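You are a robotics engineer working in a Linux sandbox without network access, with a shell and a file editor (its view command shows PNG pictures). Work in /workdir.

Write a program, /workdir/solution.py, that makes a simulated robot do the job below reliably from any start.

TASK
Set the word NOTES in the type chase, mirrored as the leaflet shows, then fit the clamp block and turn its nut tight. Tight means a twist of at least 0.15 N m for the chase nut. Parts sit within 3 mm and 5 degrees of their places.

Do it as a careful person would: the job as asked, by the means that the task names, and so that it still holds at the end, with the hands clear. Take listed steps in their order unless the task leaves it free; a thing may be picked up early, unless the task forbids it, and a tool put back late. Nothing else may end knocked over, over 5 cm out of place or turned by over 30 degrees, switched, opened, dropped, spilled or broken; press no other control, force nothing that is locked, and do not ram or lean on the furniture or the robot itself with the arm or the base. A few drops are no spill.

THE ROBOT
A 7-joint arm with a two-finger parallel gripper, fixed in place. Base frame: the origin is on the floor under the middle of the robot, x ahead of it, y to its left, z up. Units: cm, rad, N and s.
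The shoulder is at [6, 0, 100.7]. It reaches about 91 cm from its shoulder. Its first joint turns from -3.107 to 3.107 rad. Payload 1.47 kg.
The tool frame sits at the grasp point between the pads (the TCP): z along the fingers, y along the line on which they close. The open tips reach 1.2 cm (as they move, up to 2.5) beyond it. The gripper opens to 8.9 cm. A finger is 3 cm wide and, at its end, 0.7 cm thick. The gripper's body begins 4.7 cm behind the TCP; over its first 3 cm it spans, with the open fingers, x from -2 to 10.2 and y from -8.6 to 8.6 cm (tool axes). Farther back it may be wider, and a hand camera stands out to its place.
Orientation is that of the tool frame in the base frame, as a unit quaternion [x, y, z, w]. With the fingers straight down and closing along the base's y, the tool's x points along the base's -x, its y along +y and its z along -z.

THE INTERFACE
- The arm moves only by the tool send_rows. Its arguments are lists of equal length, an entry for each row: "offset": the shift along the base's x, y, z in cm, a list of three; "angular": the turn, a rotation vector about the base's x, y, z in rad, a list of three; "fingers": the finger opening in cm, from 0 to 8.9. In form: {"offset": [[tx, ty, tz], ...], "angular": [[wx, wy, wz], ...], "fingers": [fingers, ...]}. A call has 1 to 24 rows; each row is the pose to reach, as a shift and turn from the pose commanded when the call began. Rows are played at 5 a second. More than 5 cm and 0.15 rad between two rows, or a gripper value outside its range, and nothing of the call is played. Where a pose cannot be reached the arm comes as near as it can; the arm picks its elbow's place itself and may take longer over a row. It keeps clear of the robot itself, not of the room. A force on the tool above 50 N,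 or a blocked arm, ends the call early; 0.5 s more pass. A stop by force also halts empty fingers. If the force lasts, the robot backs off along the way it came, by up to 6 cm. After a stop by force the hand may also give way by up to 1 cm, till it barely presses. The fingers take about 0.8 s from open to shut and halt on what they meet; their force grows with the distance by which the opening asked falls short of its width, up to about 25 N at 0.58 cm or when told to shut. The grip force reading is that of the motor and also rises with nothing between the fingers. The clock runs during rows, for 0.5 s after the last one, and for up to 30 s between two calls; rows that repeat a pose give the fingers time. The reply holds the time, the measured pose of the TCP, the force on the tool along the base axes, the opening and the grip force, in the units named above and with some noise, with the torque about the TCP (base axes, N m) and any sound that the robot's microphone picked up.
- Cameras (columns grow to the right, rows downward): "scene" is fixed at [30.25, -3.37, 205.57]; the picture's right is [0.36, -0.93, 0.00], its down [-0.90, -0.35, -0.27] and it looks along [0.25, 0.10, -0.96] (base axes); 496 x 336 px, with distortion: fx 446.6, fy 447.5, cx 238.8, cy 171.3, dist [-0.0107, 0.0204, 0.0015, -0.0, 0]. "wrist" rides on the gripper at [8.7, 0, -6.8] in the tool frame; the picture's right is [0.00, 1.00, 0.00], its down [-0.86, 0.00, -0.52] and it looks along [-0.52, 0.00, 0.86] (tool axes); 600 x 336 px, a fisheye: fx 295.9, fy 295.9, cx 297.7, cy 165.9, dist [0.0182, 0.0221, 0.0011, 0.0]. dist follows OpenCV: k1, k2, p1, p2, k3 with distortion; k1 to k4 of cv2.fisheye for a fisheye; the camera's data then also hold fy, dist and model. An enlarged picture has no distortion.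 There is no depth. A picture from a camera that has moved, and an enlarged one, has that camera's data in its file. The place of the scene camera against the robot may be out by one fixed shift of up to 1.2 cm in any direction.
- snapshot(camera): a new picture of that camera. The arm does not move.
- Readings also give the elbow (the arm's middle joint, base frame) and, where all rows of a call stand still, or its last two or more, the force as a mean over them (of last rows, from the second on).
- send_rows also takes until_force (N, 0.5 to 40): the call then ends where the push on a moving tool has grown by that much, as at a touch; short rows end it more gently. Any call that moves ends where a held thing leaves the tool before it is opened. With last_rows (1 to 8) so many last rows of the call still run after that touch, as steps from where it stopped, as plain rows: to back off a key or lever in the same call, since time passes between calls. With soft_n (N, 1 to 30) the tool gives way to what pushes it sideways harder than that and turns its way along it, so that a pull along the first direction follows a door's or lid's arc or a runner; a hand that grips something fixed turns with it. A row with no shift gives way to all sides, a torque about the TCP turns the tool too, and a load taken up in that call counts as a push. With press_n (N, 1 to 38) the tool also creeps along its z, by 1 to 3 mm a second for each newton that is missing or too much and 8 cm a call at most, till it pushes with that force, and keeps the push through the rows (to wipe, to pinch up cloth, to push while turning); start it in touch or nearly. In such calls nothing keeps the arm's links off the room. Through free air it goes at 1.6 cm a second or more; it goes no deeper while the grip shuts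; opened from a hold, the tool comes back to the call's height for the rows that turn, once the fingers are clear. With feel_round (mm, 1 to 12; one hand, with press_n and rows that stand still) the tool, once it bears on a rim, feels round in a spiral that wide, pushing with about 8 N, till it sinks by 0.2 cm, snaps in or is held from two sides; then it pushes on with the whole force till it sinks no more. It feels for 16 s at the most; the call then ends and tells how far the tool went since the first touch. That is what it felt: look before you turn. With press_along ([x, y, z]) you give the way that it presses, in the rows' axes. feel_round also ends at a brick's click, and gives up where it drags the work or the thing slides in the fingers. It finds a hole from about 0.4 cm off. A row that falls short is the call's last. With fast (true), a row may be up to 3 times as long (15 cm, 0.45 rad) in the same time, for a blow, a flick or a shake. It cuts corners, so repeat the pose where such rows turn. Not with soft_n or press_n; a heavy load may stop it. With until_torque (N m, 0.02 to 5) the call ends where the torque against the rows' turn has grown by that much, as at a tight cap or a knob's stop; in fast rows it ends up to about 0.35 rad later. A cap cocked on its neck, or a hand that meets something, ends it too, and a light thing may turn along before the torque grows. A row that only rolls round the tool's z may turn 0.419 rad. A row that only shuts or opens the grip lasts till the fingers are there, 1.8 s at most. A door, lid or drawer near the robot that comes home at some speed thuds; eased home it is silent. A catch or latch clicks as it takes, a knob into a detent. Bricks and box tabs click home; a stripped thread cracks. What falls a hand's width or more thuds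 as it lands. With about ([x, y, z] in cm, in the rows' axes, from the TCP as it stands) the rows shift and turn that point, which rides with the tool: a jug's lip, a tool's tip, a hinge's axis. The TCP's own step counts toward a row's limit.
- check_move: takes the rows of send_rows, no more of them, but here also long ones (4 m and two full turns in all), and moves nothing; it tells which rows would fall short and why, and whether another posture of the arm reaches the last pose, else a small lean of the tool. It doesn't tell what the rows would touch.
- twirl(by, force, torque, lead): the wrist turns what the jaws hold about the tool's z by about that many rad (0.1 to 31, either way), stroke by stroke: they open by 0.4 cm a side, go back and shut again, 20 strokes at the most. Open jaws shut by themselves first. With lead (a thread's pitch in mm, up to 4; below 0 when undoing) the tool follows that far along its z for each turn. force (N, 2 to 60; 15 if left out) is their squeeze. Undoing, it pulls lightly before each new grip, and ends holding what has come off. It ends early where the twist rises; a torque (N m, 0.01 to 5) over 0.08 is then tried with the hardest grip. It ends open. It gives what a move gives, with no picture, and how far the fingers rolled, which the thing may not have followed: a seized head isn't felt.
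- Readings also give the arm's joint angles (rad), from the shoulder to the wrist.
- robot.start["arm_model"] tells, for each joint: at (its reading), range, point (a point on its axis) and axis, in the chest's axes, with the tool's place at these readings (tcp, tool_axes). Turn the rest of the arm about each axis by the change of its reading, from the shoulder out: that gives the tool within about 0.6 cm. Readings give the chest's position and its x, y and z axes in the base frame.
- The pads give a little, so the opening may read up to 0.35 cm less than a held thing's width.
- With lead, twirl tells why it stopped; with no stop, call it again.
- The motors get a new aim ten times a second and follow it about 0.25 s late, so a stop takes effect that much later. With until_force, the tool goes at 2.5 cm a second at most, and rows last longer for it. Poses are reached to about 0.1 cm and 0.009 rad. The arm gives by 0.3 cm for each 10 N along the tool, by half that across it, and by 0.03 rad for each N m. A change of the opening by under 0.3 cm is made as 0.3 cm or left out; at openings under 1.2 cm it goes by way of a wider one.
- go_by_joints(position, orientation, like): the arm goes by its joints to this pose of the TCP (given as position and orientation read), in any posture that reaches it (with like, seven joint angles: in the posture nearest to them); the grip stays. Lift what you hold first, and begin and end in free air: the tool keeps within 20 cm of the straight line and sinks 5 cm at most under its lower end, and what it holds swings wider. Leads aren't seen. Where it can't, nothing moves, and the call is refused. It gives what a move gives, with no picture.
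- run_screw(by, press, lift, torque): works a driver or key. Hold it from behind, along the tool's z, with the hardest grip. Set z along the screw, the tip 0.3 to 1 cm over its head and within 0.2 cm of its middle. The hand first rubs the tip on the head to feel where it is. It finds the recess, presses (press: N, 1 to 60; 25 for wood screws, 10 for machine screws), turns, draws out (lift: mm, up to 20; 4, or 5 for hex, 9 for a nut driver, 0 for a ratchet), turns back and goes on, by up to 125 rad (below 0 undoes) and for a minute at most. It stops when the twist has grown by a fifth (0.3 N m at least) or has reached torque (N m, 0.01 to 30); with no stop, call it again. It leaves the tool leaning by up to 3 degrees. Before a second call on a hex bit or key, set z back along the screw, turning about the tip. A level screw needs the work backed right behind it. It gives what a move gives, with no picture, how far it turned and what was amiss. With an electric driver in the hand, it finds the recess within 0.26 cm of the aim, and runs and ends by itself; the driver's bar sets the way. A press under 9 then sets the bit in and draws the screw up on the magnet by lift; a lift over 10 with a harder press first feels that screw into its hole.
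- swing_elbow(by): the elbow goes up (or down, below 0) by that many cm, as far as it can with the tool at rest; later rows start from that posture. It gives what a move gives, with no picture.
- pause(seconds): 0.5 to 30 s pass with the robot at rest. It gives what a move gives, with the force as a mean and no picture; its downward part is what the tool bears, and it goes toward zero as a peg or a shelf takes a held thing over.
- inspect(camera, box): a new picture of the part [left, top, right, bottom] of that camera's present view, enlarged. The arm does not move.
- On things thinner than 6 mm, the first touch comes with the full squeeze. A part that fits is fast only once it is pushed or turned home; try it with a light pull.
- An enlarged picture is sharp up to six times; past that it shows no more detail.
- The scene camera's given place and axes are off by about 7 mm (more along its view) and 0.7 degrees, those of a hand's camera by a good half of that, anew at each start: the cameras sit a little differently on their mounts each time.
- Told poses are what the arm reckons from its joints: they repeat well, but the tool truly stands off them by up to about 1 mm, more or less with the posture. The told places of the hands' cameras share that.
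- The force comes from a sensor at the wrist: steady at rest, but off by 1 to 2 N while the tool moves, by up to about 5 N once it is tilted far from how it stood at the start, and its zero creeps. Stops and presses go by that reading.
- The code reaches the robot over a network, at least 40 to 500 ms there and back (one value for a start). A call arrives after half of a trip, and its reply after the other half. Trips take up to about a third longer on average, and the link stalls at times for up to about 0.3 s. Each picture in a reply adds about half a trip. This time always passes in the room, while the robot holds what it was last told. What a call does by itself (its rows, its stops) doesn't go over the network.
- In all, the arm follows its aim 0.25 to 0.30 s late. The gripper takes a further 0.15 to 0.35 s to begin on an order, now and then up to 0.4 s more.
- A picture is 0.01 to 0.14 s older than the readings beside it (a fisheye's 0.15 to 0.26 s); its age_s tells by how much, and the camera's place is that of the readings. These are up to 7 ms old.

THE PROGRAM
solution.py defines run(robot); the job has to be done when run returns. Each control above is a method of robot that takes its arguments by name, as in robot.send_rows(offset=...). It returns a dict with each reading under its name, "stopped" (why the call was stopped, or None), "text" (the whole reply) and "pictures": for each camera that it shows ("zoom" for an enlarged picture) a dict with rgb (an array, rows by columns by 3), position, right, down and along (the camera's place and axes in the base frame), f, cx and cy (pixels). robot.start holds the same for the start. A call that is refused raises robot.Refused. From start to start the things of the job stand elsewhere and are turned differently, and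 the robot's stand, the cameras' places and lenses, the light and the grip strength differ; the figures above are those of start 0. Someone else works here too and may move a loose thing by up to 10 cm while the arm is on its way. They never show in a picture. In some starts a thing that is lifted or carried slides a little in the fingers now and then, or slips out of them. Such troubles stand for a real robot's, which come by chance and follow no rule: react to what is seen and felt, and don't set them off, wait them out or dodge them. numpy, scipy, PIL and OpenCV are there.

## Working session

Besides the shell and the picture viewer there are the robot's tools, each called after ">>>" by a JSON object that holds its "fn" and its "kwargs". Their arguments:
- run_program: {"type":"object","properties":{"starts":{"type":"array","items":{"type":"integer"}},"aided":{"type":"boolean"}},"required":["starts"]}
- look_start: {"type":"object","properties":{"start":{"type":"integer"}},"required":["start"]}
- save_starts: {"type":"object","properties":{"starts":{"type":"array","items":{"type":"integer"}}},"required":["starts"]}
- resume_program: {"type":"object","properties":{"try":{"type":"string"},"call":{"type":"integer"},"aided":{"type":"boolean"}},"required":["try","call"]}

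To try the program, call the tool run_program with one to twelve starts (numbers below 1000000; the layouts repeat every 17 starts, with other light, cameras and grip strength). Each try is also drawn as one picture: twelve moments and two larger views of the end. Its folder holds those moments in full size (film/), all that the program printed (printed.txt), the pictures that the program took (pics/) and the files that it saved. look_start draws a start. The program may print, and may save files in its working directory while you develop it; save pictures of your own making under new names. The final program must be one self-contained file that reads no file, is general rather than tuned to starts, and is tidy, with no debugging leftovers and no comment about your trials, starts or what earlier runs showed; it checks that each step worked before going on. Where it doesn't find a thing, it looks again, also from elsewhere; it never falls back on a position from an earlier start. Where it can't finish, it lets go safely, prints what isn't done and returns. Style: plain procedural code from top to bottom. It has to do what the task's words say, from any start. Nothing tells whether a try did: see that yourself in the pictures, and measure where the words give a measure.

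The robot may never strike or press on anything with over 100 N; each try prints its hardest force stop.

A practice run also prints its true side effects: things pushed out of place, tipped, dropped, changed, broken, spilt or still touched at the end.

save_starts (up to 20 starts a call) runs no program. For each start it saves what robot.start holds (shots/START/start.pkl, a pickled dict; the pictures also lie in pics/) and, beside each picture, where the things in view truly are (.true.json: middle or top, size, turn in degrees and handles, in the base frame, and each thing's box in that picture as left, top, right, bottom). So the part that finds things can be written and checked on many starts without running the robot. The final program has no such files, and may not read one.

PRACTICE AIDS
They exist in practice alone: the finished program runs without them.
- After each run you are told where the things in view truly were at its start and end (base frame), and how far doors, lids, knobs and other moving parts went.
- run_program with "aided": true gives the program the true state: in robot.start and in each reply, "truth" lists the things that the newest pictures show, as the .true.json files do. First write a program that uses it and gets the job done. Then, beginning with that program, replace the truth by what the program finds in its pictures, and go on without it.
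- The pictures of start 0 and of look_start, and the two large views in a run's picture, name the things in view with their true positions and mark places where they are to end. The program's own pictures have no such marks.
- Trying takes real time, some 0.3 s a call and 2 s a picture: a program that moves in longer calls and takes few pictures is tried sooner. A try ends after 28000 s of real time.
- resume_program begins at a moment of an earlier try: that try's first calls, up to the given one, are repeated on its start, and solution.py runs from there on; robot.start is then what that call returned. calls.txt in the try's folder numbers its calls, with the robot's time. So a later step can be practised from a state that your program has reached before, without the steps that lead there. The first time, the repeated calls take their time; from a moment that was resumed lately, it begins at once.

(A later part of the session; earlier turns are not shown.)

```bash
cd /workdir; ls; wc -l src/*.py dev/*.py; cat mk.sh dev/tr.sh dev/trace.py
```

```text
dev
mk.sh
mont.py
old
pics
runs
shots
solution.py
src
start0
   125 src/a_head.py
   221 src/b_models.py
   181 src/c_fit.py
   207 src/d_motion.py
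   318 src/e_search.py
   428 src/f_work.py
    46 dev/base.py
    11 dev/e1.py
    26 dev/e2.py
    44 dev/e3.py
    30 dev/e4.py
    39 dev/e5.py
    62 dev/e6.py
    24 dev/e7.py
    15 dev/e8.py
    27 dev/e9.py
    94 dev/geo.py
    15 dev/geo2.py
    12 dev/geo3.py
    17 dev/geo4.py
    10 dev/geo5.py
    53 dev/geo6.py
    21 dev/geo7.py
    61 dev/m0.py
    12 dev/mt.py
    36 dev/t1.py
    13 dev/t10.py
    11 dev/t11.py
    17 dev/t2.py
     8 dev/t3.py
     9 dev/t4.py
    18 dev/t5.py
    17 dev/t6.py
    20 dev/t7.py
    20 dev/t8.py
     9 dev/t9.py
    61 dev/trace.py
    38 dev/tri.py
    30 dev/u.py
    14 dev/v1.py
     8 dev/v2.py
    23 dev/xl.py
  2451 total
#!/bin/bash
# usage: mk.sh extra files...
cd /workdir; cat src/*.py "$@" > solution.py; python3 -c "import ast;ast.parse(open('solution.py').read())"
#!/bin/bash
# compact trace
grep -v "best_fit\|  hand p\|  chase p" /workdir/runs/$1*/trace.txt | cut -c1-${2:-200}


# ---- dev tracing
import pickle, time as _time
np.set_printoptions(precision=2, suppress=True, linewidth=200)
_T = []; _J = [None]; _P = []; _S = []
def _log(*a): _T.append('%6.1f ' % (_J[0].reply['t'] if _J[0] else 0) + ' '.join(str(x) for x in a))
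def _ps(p): return '%s %s' % (p[:3, 3], np.degrees(turn_of(p)).round(1))
def _wrap(name, after):
    f = globals()[name]
    def g(*a, **k):
        r = f(*a, **k); after(r, *a, **k); return r
    globals()[name] = g
def _set(r, *a): _J[0] = r
_wrap('begin', _set)
def _pic(r, *a, **k):
    r.n = len(_P); d = {k: v for k, v in vars(r).items() if k not in ('tone', 'held')}; d['held'] = []
    d['heldname'] = [(p.name, q) for p, q in r.held]; d['things'] = [(p.name, q) for p, q in things(_J[0])]; d['table'] = _J[0].table; _P.append(d)
_wrap('take_picture', _pic)
_wrap('best_fit', lambda r, g, pic, *a, **k: _log('  best_fit p%d %s %.2f' % (pic.n, r[1].name, r[0]), _ps(r[2])))
_wrap('any_way_up', lambda r, job, part, place, ways, pics: _log('  ANYWAY', [p.n for p in pics], part.name, place, '%.2f' % r[0], 'mid', apply(r[1], part.middle), 'up', r[1][2, :3], 'z', r[1][:3, 2]))
_play0 = play
def play(job, poses, **k):
    try: r = _play0(job, poses, **k)
    except Slipped: _log('SLIP', job.reply['stopped'], job.width, job.hints.values()); raise
    if not r and not (k and 'asked' in str(job.reply['stopped'])): _log('  PLAY short', job.reply['stopped'], np.round(gap(poses[-1], job.hand), 2), job.reply['wrist_force'], job.reply['joint angles'])
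    extra = job.reply['text'].split('chest axes')[-1].split('\n')[1:]
    if any('asked' not in e for e in extra): _log('  TEXT', extra)
    return r
_te = tidy_elbow
def tidy_elbow(job):
    a = job.reply; _te(job)
    if job.reply is not a: _log('  ELBOW', a['joint angles'], a['elbow'], '->', job.reply['joint angles'], job.reply['elbow'], np.round(gap(job.aim, job.hand), 2))
_wrap('calibrate', lambda r, job: _log('cal', r, _ps(job.correction)))
_wrap('measure_chase', lambda r, job: _log('chase', _ps(job.places[CHASE]), 'cal', _ps(job.correction)))
_wrap('find_tray', lambda r, job, p: _log('tray', _ps(job.places[TRAY])))
_wrap('plan_grip', lambda r, job, part: lean_of(r[0]) > .01 and _log('  GRIP', part.name, 'lean %.2f' % lean_of(r[0]), 'roll %.2f' % r[0][2, 1], r[1]))
_wrap('pick_up', lambda r, job, part: _log('pick', part.name, r, job.width))
_wrap('insert', lambda r, job: _log('insert', r, job.held and (inv(job.places[CHASE] @ SEATS[job.held]) @ job.hand @ job.in_hand)[:3, 3]))
_wrap('put_down', lambda r, job: _log('PUT DOWN', job.hand[:3, 3], 'lean %.2f' % lean_of(job.hand), job.reply['joint angles']))
_wrap('set_part', lambda r, job, part: _log('seated', part.name, _ps(inv(SEATS[part]) @ job.seated[part])))
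_wrap('can_seat', lambda r, job: r or _log('CANNOT SEAT %.2f' % lean_of(seat_pose(job)), room(job, seat_pose(job), job.width)))
_wrap('rise', lambda r, job, h: 0.1 < h < 2 and _log('  RETRY rise %.2f' % h))
_wrap('twist_now', lambda r, job: _S.append('%.2f/%.2f' % (r, job.width)))
_wrap('turn_nut_tight', lambda r, job: _log('twist', r, *_S))
_fit = fit; _last = []
def fit(part, pose, picture, slack, *a, **k):
    r = _fit(part, pose, picture, slack, *a, **k); _last.append(r[0]); return r
_cip = chase_in_picture
def chase_in_picture(job, picture):
    c = job.places[CHASE]; del _last[:]; r = _cip(job, picture); _log('  chase p%d' % picture.n, np.round(_last, 2), _ps(inv(c) @ job.places[CHASE])); return r
_lih = look_in_hand
def look_in_hand(job, *a):
    h = job.in_hand; del _last[:]; r = _lih(job, *a); d = inv(h) @ job.in_hand
    _log('  %s p%d' % ('SLID' if gap(h, job.in_hand)[0] > .2 or not r else 'hand', len(_P) - 1), np.round(_last, 2), _ps(d), job.width); return r
_run = run
def run(robot):
    t0 = _time.time()
    try: _run(robot)
    finally:
        open('trace.txt', 'w').write('\n'.join(_T) + '\nreal %.0f s\n' % (_time.time() - t0)); pickle.dump(_P, open('pics.pkl', 'wb'))
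```

```bash
cd /workdir; cat src/a_head.py src/b_models.py
```

```text
"""Sets NOTES in the type chase, fits the clamp block and tightens its nut.

Units are cm, rad and N. A pose is a 4 x 4 matrix. Every part is found in the pictures of the
hand camera by laying the edges of a small model of it over them.

The chase's frame lies on the table under its middle, x running from the closed end to the stud.
Types and block have their x along the chase's when they sit in it, and their origin underneath.
"""
from dataclasses import dataclass
from itertools import product
from types import SimpleNamespace

import cv2
import numpy as np
from numpy.linalg import inv, norm
from scipy import ndimage
from scipy.spatial.transform import Rotation

WORD = "NOTES"

TYPE_WIDTH = dict(N=1.68, O=1.81, T=1.55, E=1.36, S=1.22, M=2.17, H=1.97)
TYPE_DEPTH, TYPE_HEIGHT, GLYPH_TOP = 1.87, 2.2, 2.3
CHANNEL_END, CHANNEL_FLOOR, CHANNEL_TOP = -7.5, 2.2, 3.4
PLATE_TOP, STUD_X, STUD_TOP = 0.8, 4.95, 2.73
BLOCK_FACE, BLOCK_HEAD, BLOCK_WIDTH, BLOCK_HEIGHT = -3.1, 1.6, 1.89, 2.8
TONGUE_TOP, HOLE_X = 0.6, 1.5
NUT_RADIUS, NUT_HEIGHT, NUT_PITCH = 1.245, 1.4, 0.1
TRAY_FLOOR = 0.5
TIP = 2.5  # from the TCP to the finger tips at small openings
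NUT_GRIP = TIP + 0.6  # the TCP over the nut's underside
PAD_CELL = 0.1
WRIST_BEHIND, WRIST_ASIDE, ARM_REACH = 24.67, 7.6, 64.0
LEAFLET_WIDTH, LEAFLET_HEIGHT, LEAFLET_LEAN = 42, 26.5, 0.35
CELL = 0.25  # of the maps of the table
LOOKOUTS = [(0, 50), (0.45, 50), (-0.45, 50), (-0.6, 36), (0, 36), (0.6, 36), (0.9, 46), (0.25, 58),
            (-0.25, 58), (-0.9, 46)]  # bearing from the middle of the work, and distance from the shoulder
CARRY_HEIGHT = 5.6  # over the table; the types in the chase stand 4.7 high
TIGHT, TWIST_WANTED = 0.15, 0.22  # N m


class Stuck(Exception):
    """The job cannot go on."""


class Slipped(Exception):
    """The part has left the fingers."""


# ---------------------------------------------------------------- geometry

def frame(place=(0, 0, 0), turn=(0, 0, 0)):
    pose = np.eye(4)
    pose[:3, :3] = Rotation.from_rotvec(turn).as_matrix()
    pose[:3, 3] = place
    return pose


def flat(place, yaw):
    return frame(place, (0, 0, yaw))


def apply(pose, points):
    return np.asarray(points, float) @ pose[:3, :3].T + pose[:3, 3]


def turn_of(pose):
    return Rotation.from_matrix(pose[:3, :3]).as_rotvec()


def wrap(angle):
    return (angle + np.pi) % (2 * np.pi) - np.pi


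def yaw_of(pose):
    """The heading of a part or of the hand, read from its y axis."""
    return np.arctan2(-pose[0, 1], pose[1, 1])


def hand_at(place, yaw, tilt=0.0):
    """The hand pointing down; a tilt above zero makes its camera look down more steeply."""
    return flat(place, yaw) @ frame(turn=(0, np.pi + tilt, 0))


def shifted(pose, shift):
    return frame(shift) @ pose


def leaned(pose, pivot, turn):
    return frame(pivot, turn) @ frame(-np.asarray(pivot)) @ pose


def gap(a, b):
    """The distance and the angle between two poses."""
    return norm(a[:3, 3] - b[:3, 3]), norm(turn_of(inv(a) @ b))


def mean_pose(poses, weights=None):
    turns = [turn_of(pose @ inv(poses[0])) for pose in poses]
    mean = frame(turn=np.average(turns, 0, weights)) @ poses[0]
    mean[:3, 3] = np.average([pose[:3, 3] for pose in poses], 0, weights)
    return mean


def unit(vector):
    return vector / (norm(vector) + 1e-12)


def lean_of(pose):
    """How far a pose's z axis is from the vertical, up or down."""
    return np.arccos(min(abs(pose[2, 2]), 1))


def lattice(box, spacing):
    lines = [np.linspace(low, high, int((high - low) / spacing) + 2) for low, high in zip(box[0::2], box[1::2])]
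    return np.stack(np.meshgrid(*lines), -1).reshape(-1, 3)


def corners(box):
    return np.array([(x, y, z) for x in box[0:2] for y in box[2:4] for z in box[4:6]], float)


UP = np.array([0.0, 0.0, 1.0])
MOUNT = frame((8.655, 0, -6.648), (0, -0.5434, 0)) @ flat((0, 0, 0), np.pi / 2)
NUDGES = [frame(step[:3], step[3:]) for step in 1e-3 * np.eye(6)]


# ---------------------------------------------------------------- models of the parts

@dataclass(eq=False)
class Part:
    name: str
    boxes: list  # its solid, each box as x, y and z from and to; the fingers take it by the first
    middle: np.ndarray  # of the first box
    points: np.ndarray  # on its edges
    tangent: np.ndarray
    facing: np.ndarray
    bright: np.ndarray
    radius: float


def edge(start, end, facing, facing_too=None, bright=(0, 0, 0), spacing=0.1):
    """Points along an edge, each with its tangent, the two faces that show it and its bright side."""
    start, end = np.array(start, float), np.array(end, float)
    count = max(1, round(norm(end - start) / spacing))
    points = start + (np.arange(count)[:, None] + 0.5) / count * (end - start)
    rest = np.r_[(end - start) / norm(end - start), facing,
                 facing if facing_too is None else facing_too, bright]
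    return np.hstack([points, np.tile(rest, (count, 1))])


def box_edges(box, bevel, spacing=0.1):
    middle = corners(box).mean(0)
    half = corners(box).max(0) - middle
    sides = [sign * axis for axis in np.eye(3) for sign in (-1, 1)]
    edges = []
    for face in sides:
        for side in sides:
            if face @ side == 0:
                at = middle + face * half + side * (half - bevel)
                along = np.cross(face, side) * (half - bevel)
                edges.append(edge(at - along, at + along, face, face + side, spacing=spacing))
    return edges


def loop_edges(loop, z, bright=0, facing=(0, 0, 1), spacing=0.1):
    """The edges of a closed level outline; bright is 1 if its left side is the brighter one."""
    return [edge((*a, z), (*b, z), facing, None, bright * np.array([a[1] - b[1], b[0] - a[0], 0]), spacing)
            for a, b in zip(loop, np.roll(loop, -1, axis=0))]


def arc(middle, radii, start=0, end=360, count=37):
    angles = np.radians(np.linspace(start, end, count))
    return np.array(middle) + np.stack([np.cos(angles), np.sin(angles)], 1) * radii


def circle(x, radius, count=24):
    return arc((x, 0), radius / np.cos(np.pi / count), count=count + 1)[:-1]


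def model(name, boxes, edges):
    rows = np.vstack(edges)
    return Part(name, boxes, corners(boxes[0]).mean(0), rows[:, 0:3], rows[:, 3:6], rows[:, 6:12].reshape(-1, 2, 3),
                rows[:, 12:15], norm(rows[:, 0:2], axis=1).max())


def glyph_strokes(letter):
    """The middle lines of a letter as its type shows it, that is mirrored."""
    bow = arc((0, 0.319), (0.378, 0.319), 150, -72)
    return dict(
        N=[[(-0.6, -0.75), (-0.6, 0.75)], [(0.6, -0.75), (0.6, 0.75)], [(-0.54, -0.64), (0.54, 0.64)]],
        O=[arc((0, 0), (0.675, 0.6375), 0, 380, 77)],
        T=[[(-0.635, 0.6375), (0.635, 0.6375)], [(0, -0.75), (0, 0.75)]],
        E=[[(0.44, -0.75), (0.44, 0.75)], [(-0.55, 0.6375), (0.5, 0.6375)], [(-0.37, 0), (0.5, 0)],
           [(-0.55, -0.6375), (0.5, -0.6375)]],
        S=[np.vstack([bow, -bow[::-1]])],
        M=[[(-0.85, -0.75), (-0.85, 0.75)], [(0.85, -0.75), (0.85, 0.75)],
           [(-0.77, 0.64), (0.04, -0.36)], [(0.77, 0.64), (-0.04, -0.36)]],
        H=[[(-0.75, -0.75), (-0.75, 0.75)], [(0.75, -0.75), (0.75, 0.75)], [(-0.75, 0), (0.75, 0)]],
    )[letter]


def glyph_mask(letter):
    """The glyph at 400 px a cm, columns along x and rows along y."""
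    mask = np.zeros((1204, 1204), np.uint8)
    for stroke in map(np.array, glyph_strokes(letter)):
        along = np.gradient(stroke, axis=0)
        across = along[:, ::-1] * (1, -1) / norm(along, axis=1)[:, None] * 0.1115
        for k in range(len(stroke) - 1):
            piece = np.vstack([(stroke + across)[k:k + 2], (stroke - across)[k:k + 2][::-1]])
            cv2.fillConvexPoly(mask, np.round(piece * 400 + 601.5).astype(np.int32), 255)
    return mask


def type_model(letter):
    half = TYPE_WIDTH[letter] / 2
    body = (-half, half, -TYPE_DEPTH / 2, TYPE_DEPTH / 2, 0, TYPE_HEIGHT)
    mask = glyph_mask(letter)
    edges = box_edges(body, 0.02, 0.14)
    for contour in cv2.findContours(mask, cv2.RETR_LIST, cv2.CHAIN_APPROX_NONE)[0]:
        loop = (cv2.approxPolyDP(contour, 1.5, True)[:, 0] - 601.5) / 400
        edges += loop_edges(loop, GLYPH_TOP, -1, spacing=0.07)
    return model("type " + letter, [body], edges)


def chase_model():
    boxes = [(-8.5, 8.5, -3, 3, 0, PLATE_TOP), (-8.5, 0.1, -2, 2, PLATE_TOP, CHANNEL_FLOOR),
             (-8.5, 0.1, 1, 2, CHANNEL_FLOOR, CHANNEL_TOP), (-8.5, 0.1, -2, -1, CHANNEL_FLOOR, CHANNEL_TOP),
             (-8.5, CHANNEL_END, -1, 1, CHANNEL_FLOOR, CHANNEL_TOP),
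             (2.2, 3.6, 1.04, 1.66, PLATE_TOP, 1.38), (2.2, 3.6, -1.66, -1.04, PLATE_TOP, 1.38)]
    edges = [e for box in boxes for e in box_edges(box, 0.07, 0.2) if e[:, 2].max() > box[4] + 0.1]
    edges += loop_edges(circle(STUD_X, 0.19, 12), STUD_TOP)
    return model("chase", boxes + [(STUD_X - 0.3, STUD_X + 0.3, -0.3, 0.3, 0, STUD_TOP)], edges)


def tray_model():
    rims = [(-11, 11, 7, 7.5, 0, 1.1), (-11, 11, -7.5, -7, 0, 1.1), (-11, -10.5, -7.5, 7.5, 0, 1.1),
            (10.5, 11, -7.5, 7.5, 0, 1.1)]
    edges = [e for rim in rims for e in box_edges(rim, 0.03, 0.3) if e[:, 2].min() > 1]
    return model("tray", [(-11, 11, -7.5, 7.5, 0, TRAY_FLOOR)] + rims, edges)


def block_model():
    half = BLOCK_WIDTH / 2
    head = (BLOCK_FACE, BLOCK_FACE + BLOCK_HEAD, -half, half, 0, BLOCK_HEIGHT)
    tongue = (BLOCK_FACE + 0.1, -BLOCK_FACE, -half, half, 0, TONGUE_TOP)
    edges = box_edges(head, 0.04) + [e[e[:, 0] > head[1]] for e in box_edges(tongue, 0.02)]
    edges += loop_edges(circle(HOLE_X, 0.37), TONGUE_TOP)
    return model("clamp block", [head, tongue], edges)


def nut_model():
    rim = circle(0, NUT_RADIUS, 48)
    edges = loop_edges(rim, NUT_HEIGHT) + loop_edges(circle(0, 0.325), NUT_HEIGHT, -1)
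    edges += [edge((*a, 0.3), (*b, 0.3), (*(a + b), 0), (0, 0, -1)) for a, b in zip(rim, np.roll(rim, -1, axis=0))]
    edges += loop_edges(circle(0, 0.325), 0, -1, (0, 0, -1))
    return model("nut", [(-0.62, 0.62, -1.1, 1.1, 0.3, NUT_HEIGHT), (-1.16, 1.16, -0.45, 0.45, 0.3, NUT_HEIGHT),
                         (-0.85, 0.85, -0.85, 0.85, 0, NUT_HEIGHT)], edges)


def tip_of(opening):
    """How far the finger tips stand beyond the TCP; they swing on an arc."""
    return np.interp(opening, (1.9, 3.3, 4.5, 6.0, 7.5, 8.9), (TIP + 0.04, 2.49, 2.375, 2.135, 1.76, 1.25))


def finger_model(opening):
    """The edges of both fingers that the hand camera sees, with the origin between their tips."""
    edges = []
    for side in (-1, 1):
        pad, back, rib = (side * (opening / 2 + d) for d in (0.006, 0.705, 1.4))
        edges += [edge(a, b, (1, -side, -1), None, bright, 0.05) for a, b, bright in (
            ((1.6, back, -0.22), (1.6, back, -1.2), (0, side, 0)),
            ((1.6, back - side * 0.4, -0.12), (1.6, back - side * 0.08, -0.12), (0, 0, 1)),
            ((-1, pad, 0), (1, pad, 0), (0, -side, 0)),
            ((-1.466, pad, -3.1), (-1.466, pad, -0.7), (0, -side, 0)),
            ((0.8, rib, -1.2), (0.8, rib, -2.2), (0, side, 0)),
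            ((0.8, rib - side * 0.35, -1.024), (0.8, rib - side * 0.08, -1.024), (0, 0, 1)))]
    return model("fingers", [(0,) * 6], edges)


def finger_boxes(opening, margin=0.0):
    """The solid of the fingers in the tool frame: pads, ribs and links."""
    tip = tip_of(opening)
    shapes = ((-1.5, 1.6, 0.7, -7, 0), (-0.8, 0.8, 1.4, -4, -1), (-1.6, 1.75, 3.6, -8, -3.5))
    return [(low - margin, high + margin, *sorted(side * (opening / 2 + np.array([-margin, thick + margin]))),
             tip + back, tip + front + margin)
            for side in (-1, 1) for low, high, thick, back, front in shapes]


def hand_points(opening):
    """Points all over the hand, in the tool frame, closer together on the fingers."""
    span = opening / 2 + 4.4
    body = [(-2, 2, -span, span, -9, -4.7), (2, 10.2, -4.8, 4.8, -9, -4.7), (-4, 4.5, -5, 5, -26, -9)]
    return np.vstack([lattice(box, 0.6 if box[5] > 0 else 1.8) for box in finger_boxes(opening)]
                     + [lattice(box, 3.5) for box in body])


def lowest(part, pose):
    return min(apply(pose, corners(box))[:, 2].min() for box in part.boxes)


def lying(part, turn):
    """The part, turned so, on a level surface at the origin."""
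    pose = frame(turn=turn)
    return shifted(pose, (*-apply(pose, part.middle)[:2], -lowest(part, pose)))


def rests(part):
    """The ways in which a part can lie, each with the number of turns that it takes to stand it up."""
    ways = [(0, 0, 0), (1, 0, -90)]
    if part is not NUT:
        ways += [(1, 90, 0), (1, -90, 0)]
    ways += [(1.5, 0, -112), (2, 0, 154.4)] if part is BLOCK else [(1, 0, 90), (2, 0, 180)]
    return [(turns, lying(part, np.radians((x, y, 0)))) for turns, x, y in ways]


def nearest_rest(part, pose):
    """The turns that the part needs from this pose, and the pose as it would be on a level surface."""
    turns, rest = max(RESTS[part], key=lambda way: way[1][2, :3] @ pose[2, :3])
    up = pose[:3, :3] @ rest[2, :3]
    return turns, leaned(pose, apply(pose, part.middle), unit(np.cross(up, UP)) * np.arccos(min(up[2], 1)))


def upright(pose):
    return pose[2, 2] > 0.99


def seats():
    """Where each part sits in the chase, in the order in which they go in."""
    places, filled = {}, CHANNEL_END
    for letter in reversed(WORD):
        places[TYPES[letter]] = frame((filled + TYPE_WIDTH[letter] / 2, 0, CHANNEL_FLOOR + 0.15))
        filled += TYPE_WIDTH[letter] + 0.02
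    places[BLOCK] = frame((STUD_X - HOLE_X, 0, PLATE_TOP + 0.2))
    places[NUT] = frame((STUD_X, 0, STUD_TOP - 0.4))
    return places


TYPES = {letter: type_model(letter) for letter in TYPE_WIDTH}
CHASE, TRAY, BLOCK, NUT = chase_model(), tray_model(), block_model(), nut_model()
BRASS = [*TYPES.values(), NUT]
TWO_WAY_TYPES = [TYPES[letter] for letter in "NOSH"]
SEATS = seats()
PAD = np.array([(x, 0, TIP - back) for x in np.arange(-1.45, 1.5, PAD_CELL) for back in np.arange(0.05, 2, PAD_CELL)])
HAND_CORNERS = np.vstack([corners(box) for box in finger_boxes(2) + [(-2, 11.2, -5, 5, -9, -4.7)]])
RESTS = {part: rests(part) for part in [*BRASS, BLOCK]}
```

```bash
cd /workdir; cat src/d_motion.py
```

```text
# ---------------------------------------------------------------- moving

def note(job, reply):
    job.reply = reply
    job.hand = frame(reply["position"], Rotation.from_quat(reply["orientation"]).as_rotvec())
    job.width = reply["grip_width"]


def outward(job, place):
    """The level direction from the shoulder to a place."""
    return unit(np.array([*(place[:2] - job.shoulder[:2]), 0]))


def bearing(job, place):
    return np.arctan2(*outward(job, place)[1::-1])


def last_joint(job, hand):
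    """About where the arm's last joint stands at this pose; it cannot pass half a turn."""
    return wrap(bearing(job, hand[:3, 3]) - yaw_of(hand) - np.pi)


def stretch(job, hand):
    """How far from the shoulder the wrist has to be for this pose of the hand."""
    away = apply(inv(hand), job.shoulder) + (0, 0, WRIST_BEHIND)
    return np.hypot(norm(away[:2]) - WRIST_ASIDE, away[2])


def within_reach(job, hand):
    """The pose, leaned outward about the finger tips as far as the arm needs to get there."""
    pivot = apply(hand, (0, 0, TIP))
    for lean in np.arange(0, 1.0, 0.01):
        pose = leaned(hand, pivot, lean * np.cross(outward(job, pivot), UP))
        if stretch(job, pose) < ARM_REACH:
            break
    return pose


def things(job, but=None):
    """Every part whose place is known, with its pose."""
    poses = {**job.places, **{part: job.places[CHASE] @ seat for part, seat in job.seated.items()}}
    return [(part, pose) for part, pose in poses.items() if part is not but]


def leaflet_room(job, points):
    """How far the points stay from the leaflet and from the space behind it."""
    if job.leaflet is None:
        return np.inf
    depth, side, height = apply(inv(job.leaflet), points).T
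    before = height * np.sin(LEAFLET_LEAN) - depth * np.cos(LEAFLET_LEAN)
    return np.max([before, abs(side) - job.leaflet_half, height - LEAFLET_HEIGHT], 0).min() - 1.0


def room(job, hand, opening, but=None):
    """How far the hand would be from the nearest thing, at this pose and opening."""
    points = apply(hand, hand_points(opening))
    low = points[points[:, 2] < job.table + 8]
    least = min(leaflet_room(job, points), points[:, 2].min() - job.table)
    for part, pose in things(job, but) if len(low) else ():
        local, boxes = apply(inv(pose), low)[:, None], np.array(part.boxes)
        least = min(least, norm(np.maximum(boxes[:, 0::2] - local, local - boxes[:, 1::2]).clip(0), axis=2).min())
    return least


def possible(job, hand, opening, but=None, margin=0.1):
    """Whether the arm can take this pose with the hand and the wrist clear of everything."""
    pointing_out = hand[:3, 2] @ outward(job, hand[:3, 3])
    wrist_height = apply(hand, (0, 0, -WRIST_BEHIND))[2] - job.table - WRIST_ASIDE * max(pointing_out, 0)
    return (stretch(job, hand) < ARM_REACH + 0.3 and abs(last_joint(job, hand)) < 2.85 and pointing_out > -0.45
            and wrist_height > 12 and room(job, hand, opening, but) > margin)


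def path(job, start, goal, step=3.0):
    """Poses on the straight way to the goal, the hand turning the way round that its last joint allows."""
    turn = wrap(yaw_of(goal) - yaw_of(start))
    if abs(turn) > 0.3:
        swing = wrap(bearing(job, goal[:3, 3]) - bearing(job, start[:3, 3]))
        turn = swing + last_joint(job, start) - last_joint(job, goal)
    lean = turn_of(inv(start) @ flat((0, 0, 0), -turn) @ goal)
    shift = goal[:3, 3] - start[:3, 3]
    count = int(max(1, np.ceil(norm(shift) / step), np.ceil((abs(turn) + norm(lean)) / 0.14)))
    return [shifted(leaned(start, start[:3, 3], s * turn * UP) @ frame(turn=s * lean), s * shift)
            for s in np.arange(1, count + 1) / count]


def check_hold(job, hand_before):
    """Raises Slipped if the part is gone from the fingers, with hints at where it may have fallen."""
    told = "left the tool" in (job.reply["stopped"] or "")
    if job.held and (told or job.width < 0.9):
        hands = [job.hand] if told or gap(job.hand, hand_before)[0] < 6 else [hand_before, job.hand]
        job.hints[job.held] = [apply(hand @ job.in_hand, job.held.middle) for hand in hands]
        job.held = None
        raise Slipped


def play(job, poses, **feel):
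    """Sends the poses as rows. Tells whether the hand got to the last one."""
    for first in range(0, len(poses), 24):
        rows, before = poses[first:first + 24], job.hand
        note(job, job.robot.send_rows(offset=[(row[:3, 3] - job.aim[:3, 3]).tolist() for row in rows],
                                      angular=[turn_of(row @ inv(job.aim)).tolist() for row in rows],
                                      fingers=[float(job.opening)] * len(rows), **feel))
        distance, angle = gap(rows[-1], job.hand)
        arrived = not job.reply["stopped"] and distance < 0.5 and angle < 0.04
        job.aim = rows[-1] if arrived else job.hand
        check_hold(job, before)
        if not arrived:
            return False
    return True


def move(job, goal, step=3.0, **feel):
    return play(job, path(job, job.aim, goal, step) + [goal] * 2, **feel)


def rise(job, height):
    return move(job, within_reach(job, shifted(job.aim, height * UP)), 1.0)


def set_fingers(job, opening):
    job.opening = opening
    play(job, [job.aim] * 3)


def tidy_elbow(job):
    """Swings the elbow back up if it has wandered to one side."""
    wrist = apply(job.hand, (0, 0, -WRIST_BEHIND))
    if abs(np.cross(outward(job, wrist), UP) @ (job.reply["elbow"] - job.shoulder)) > 7:
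        note(job, job.robot.swing_elbow(by=25))


def carry_height(job):
    tops = [apply(pose, corners(box))[:, 2].max() for part, pose in things(job) for box in part.boxes]
    return max([job.table + CARRY_HEIGHT - 0.8] + tops) + 0.8


def travel(job, goal):
    """Goes to the goal over everything on the table and round the leaflet."""
    points = hand_points(max(job.opening, job.width))
    if job.held:
        points = np.vstack([points, apply(job.in_hand, job.held.points[::10])])
    height = carry_height(job)

    def raised(hand, drawn_in=0.0):
        lift = max(0, height - apply(hand, points)[:, 2].min())
        return within_reach(job, shifted(hand, lift * UP - drawn_in * outward(job, hand[:3, 3])))

    for drawn_in in (0, 8, 16, 24):
        stops = [job.aim, raised(job.aim), raised(job.aim, drawn_in), raised(goal, drawn_in), raised(goal)]
        way = [pose for a, b in zip(stops, stops[1:]) if sum(gap(a, b)) > 0.02 for pose in path(job, a, b)]
        if all(leaflet_room(job, apply(pose, points)) > -0.3 for pose in way):
            break
    arrived = play(job, way + stops[-1:] * 2)
    tidy_elbow(job)
    return arrived and (gap(job.aim, goal)[0] < 0.05 or move(job, goal, 0.8, until_force=6))


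# ---------------------------------------------------------------- looking

def take_picture(job, points=None):
    """A picture of the hand camera, enlarged on the points if any are given."""
    if points is None:
        data = job.robot.snapshot(camera="wrist")["pictures"]["wrist"]
    else:
        job.lens.eye = job.hand @ MOUNT @ job.correction
        pixels, size = project(job.lens, points), np.array(job.lens.tone.shape[1::-1])
        low = np.floor(pixels.min(0)).clip(0, size - 30)
        high = np.ceil(pixels.max(0)).clip(low + 30, size)
        data = job.robot.inspect(camera="wrist", box=[int(v) for v in (*low, *high)])["pictures"]["zoom"]
    picture = as_picture(data, job.correction)
    picture.shades = [(finger_boxes(job.width, 0.15) + [(-3, 4.2, -7, 7, -12, -4.7)], picture.hand)]
    if job.held:
        picture.held = [(job.held, picture.hand @ job.in_hand)]
    return picture


def around(part, pose, margin):
    """The corners of a box round a part."""
    return apply(pose, corners(np.stack([part.points.min(0) - margin, part.points.max(0) + margin], 1).ravel()))


def side_views(job, points, yaws, count):
    """Close pictures of the points, with the hand at the first of these headings that the arm can take."""
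    pictures = []
    for yaw in yaws:
        hand = hand_at((0, 0, 0), yaw)
        hand = within_reach(job, shifted(hand, points.mean(0) - apply(hand @ MOUNT, (0, 0, 20))))
        if len(pictures) < count and possible(job, hand, job.opening) and travel(job, hand):
            pictures.append(take_picture(job, points))
    return pictures


def calibrate(job):
    """Finds how the hand camera sits on its mount from where it sees the fingers. Tells whether it could."""
    set_fingers(job, 4.5)
    fingers = finger_model(job.width)
    picture = take_picture(job, apply(job.hand, corners((-1.8, 1.8, -3.5, 3.5, -1, 2.7))))
    picture.shades = []
    nominal = picture.hand @ frame((0, 0, tip_of(job.width)))
    guesses = [(fingers, nominal @ frame((0, 0, z))) for z in (-0.6, -0.3, 0, 0.3, 0.6)]
    seen = slide(guesses, picture, 0.9, 0.06, axes=nominal[:3, :2].T)[0][1]
    share, seen = fit(fingers, seen, picture, (1, 1, 1, 0.02, 0, 0.02), (), (0.15, 0.1, 0.07, 0.05, 0.035, 0.035))
    job.correction = inv(picture.told) @ nominal @ inv(seen) @ picture.eye
    set_fingers(job, 8.9)
    return share > 0.85
```

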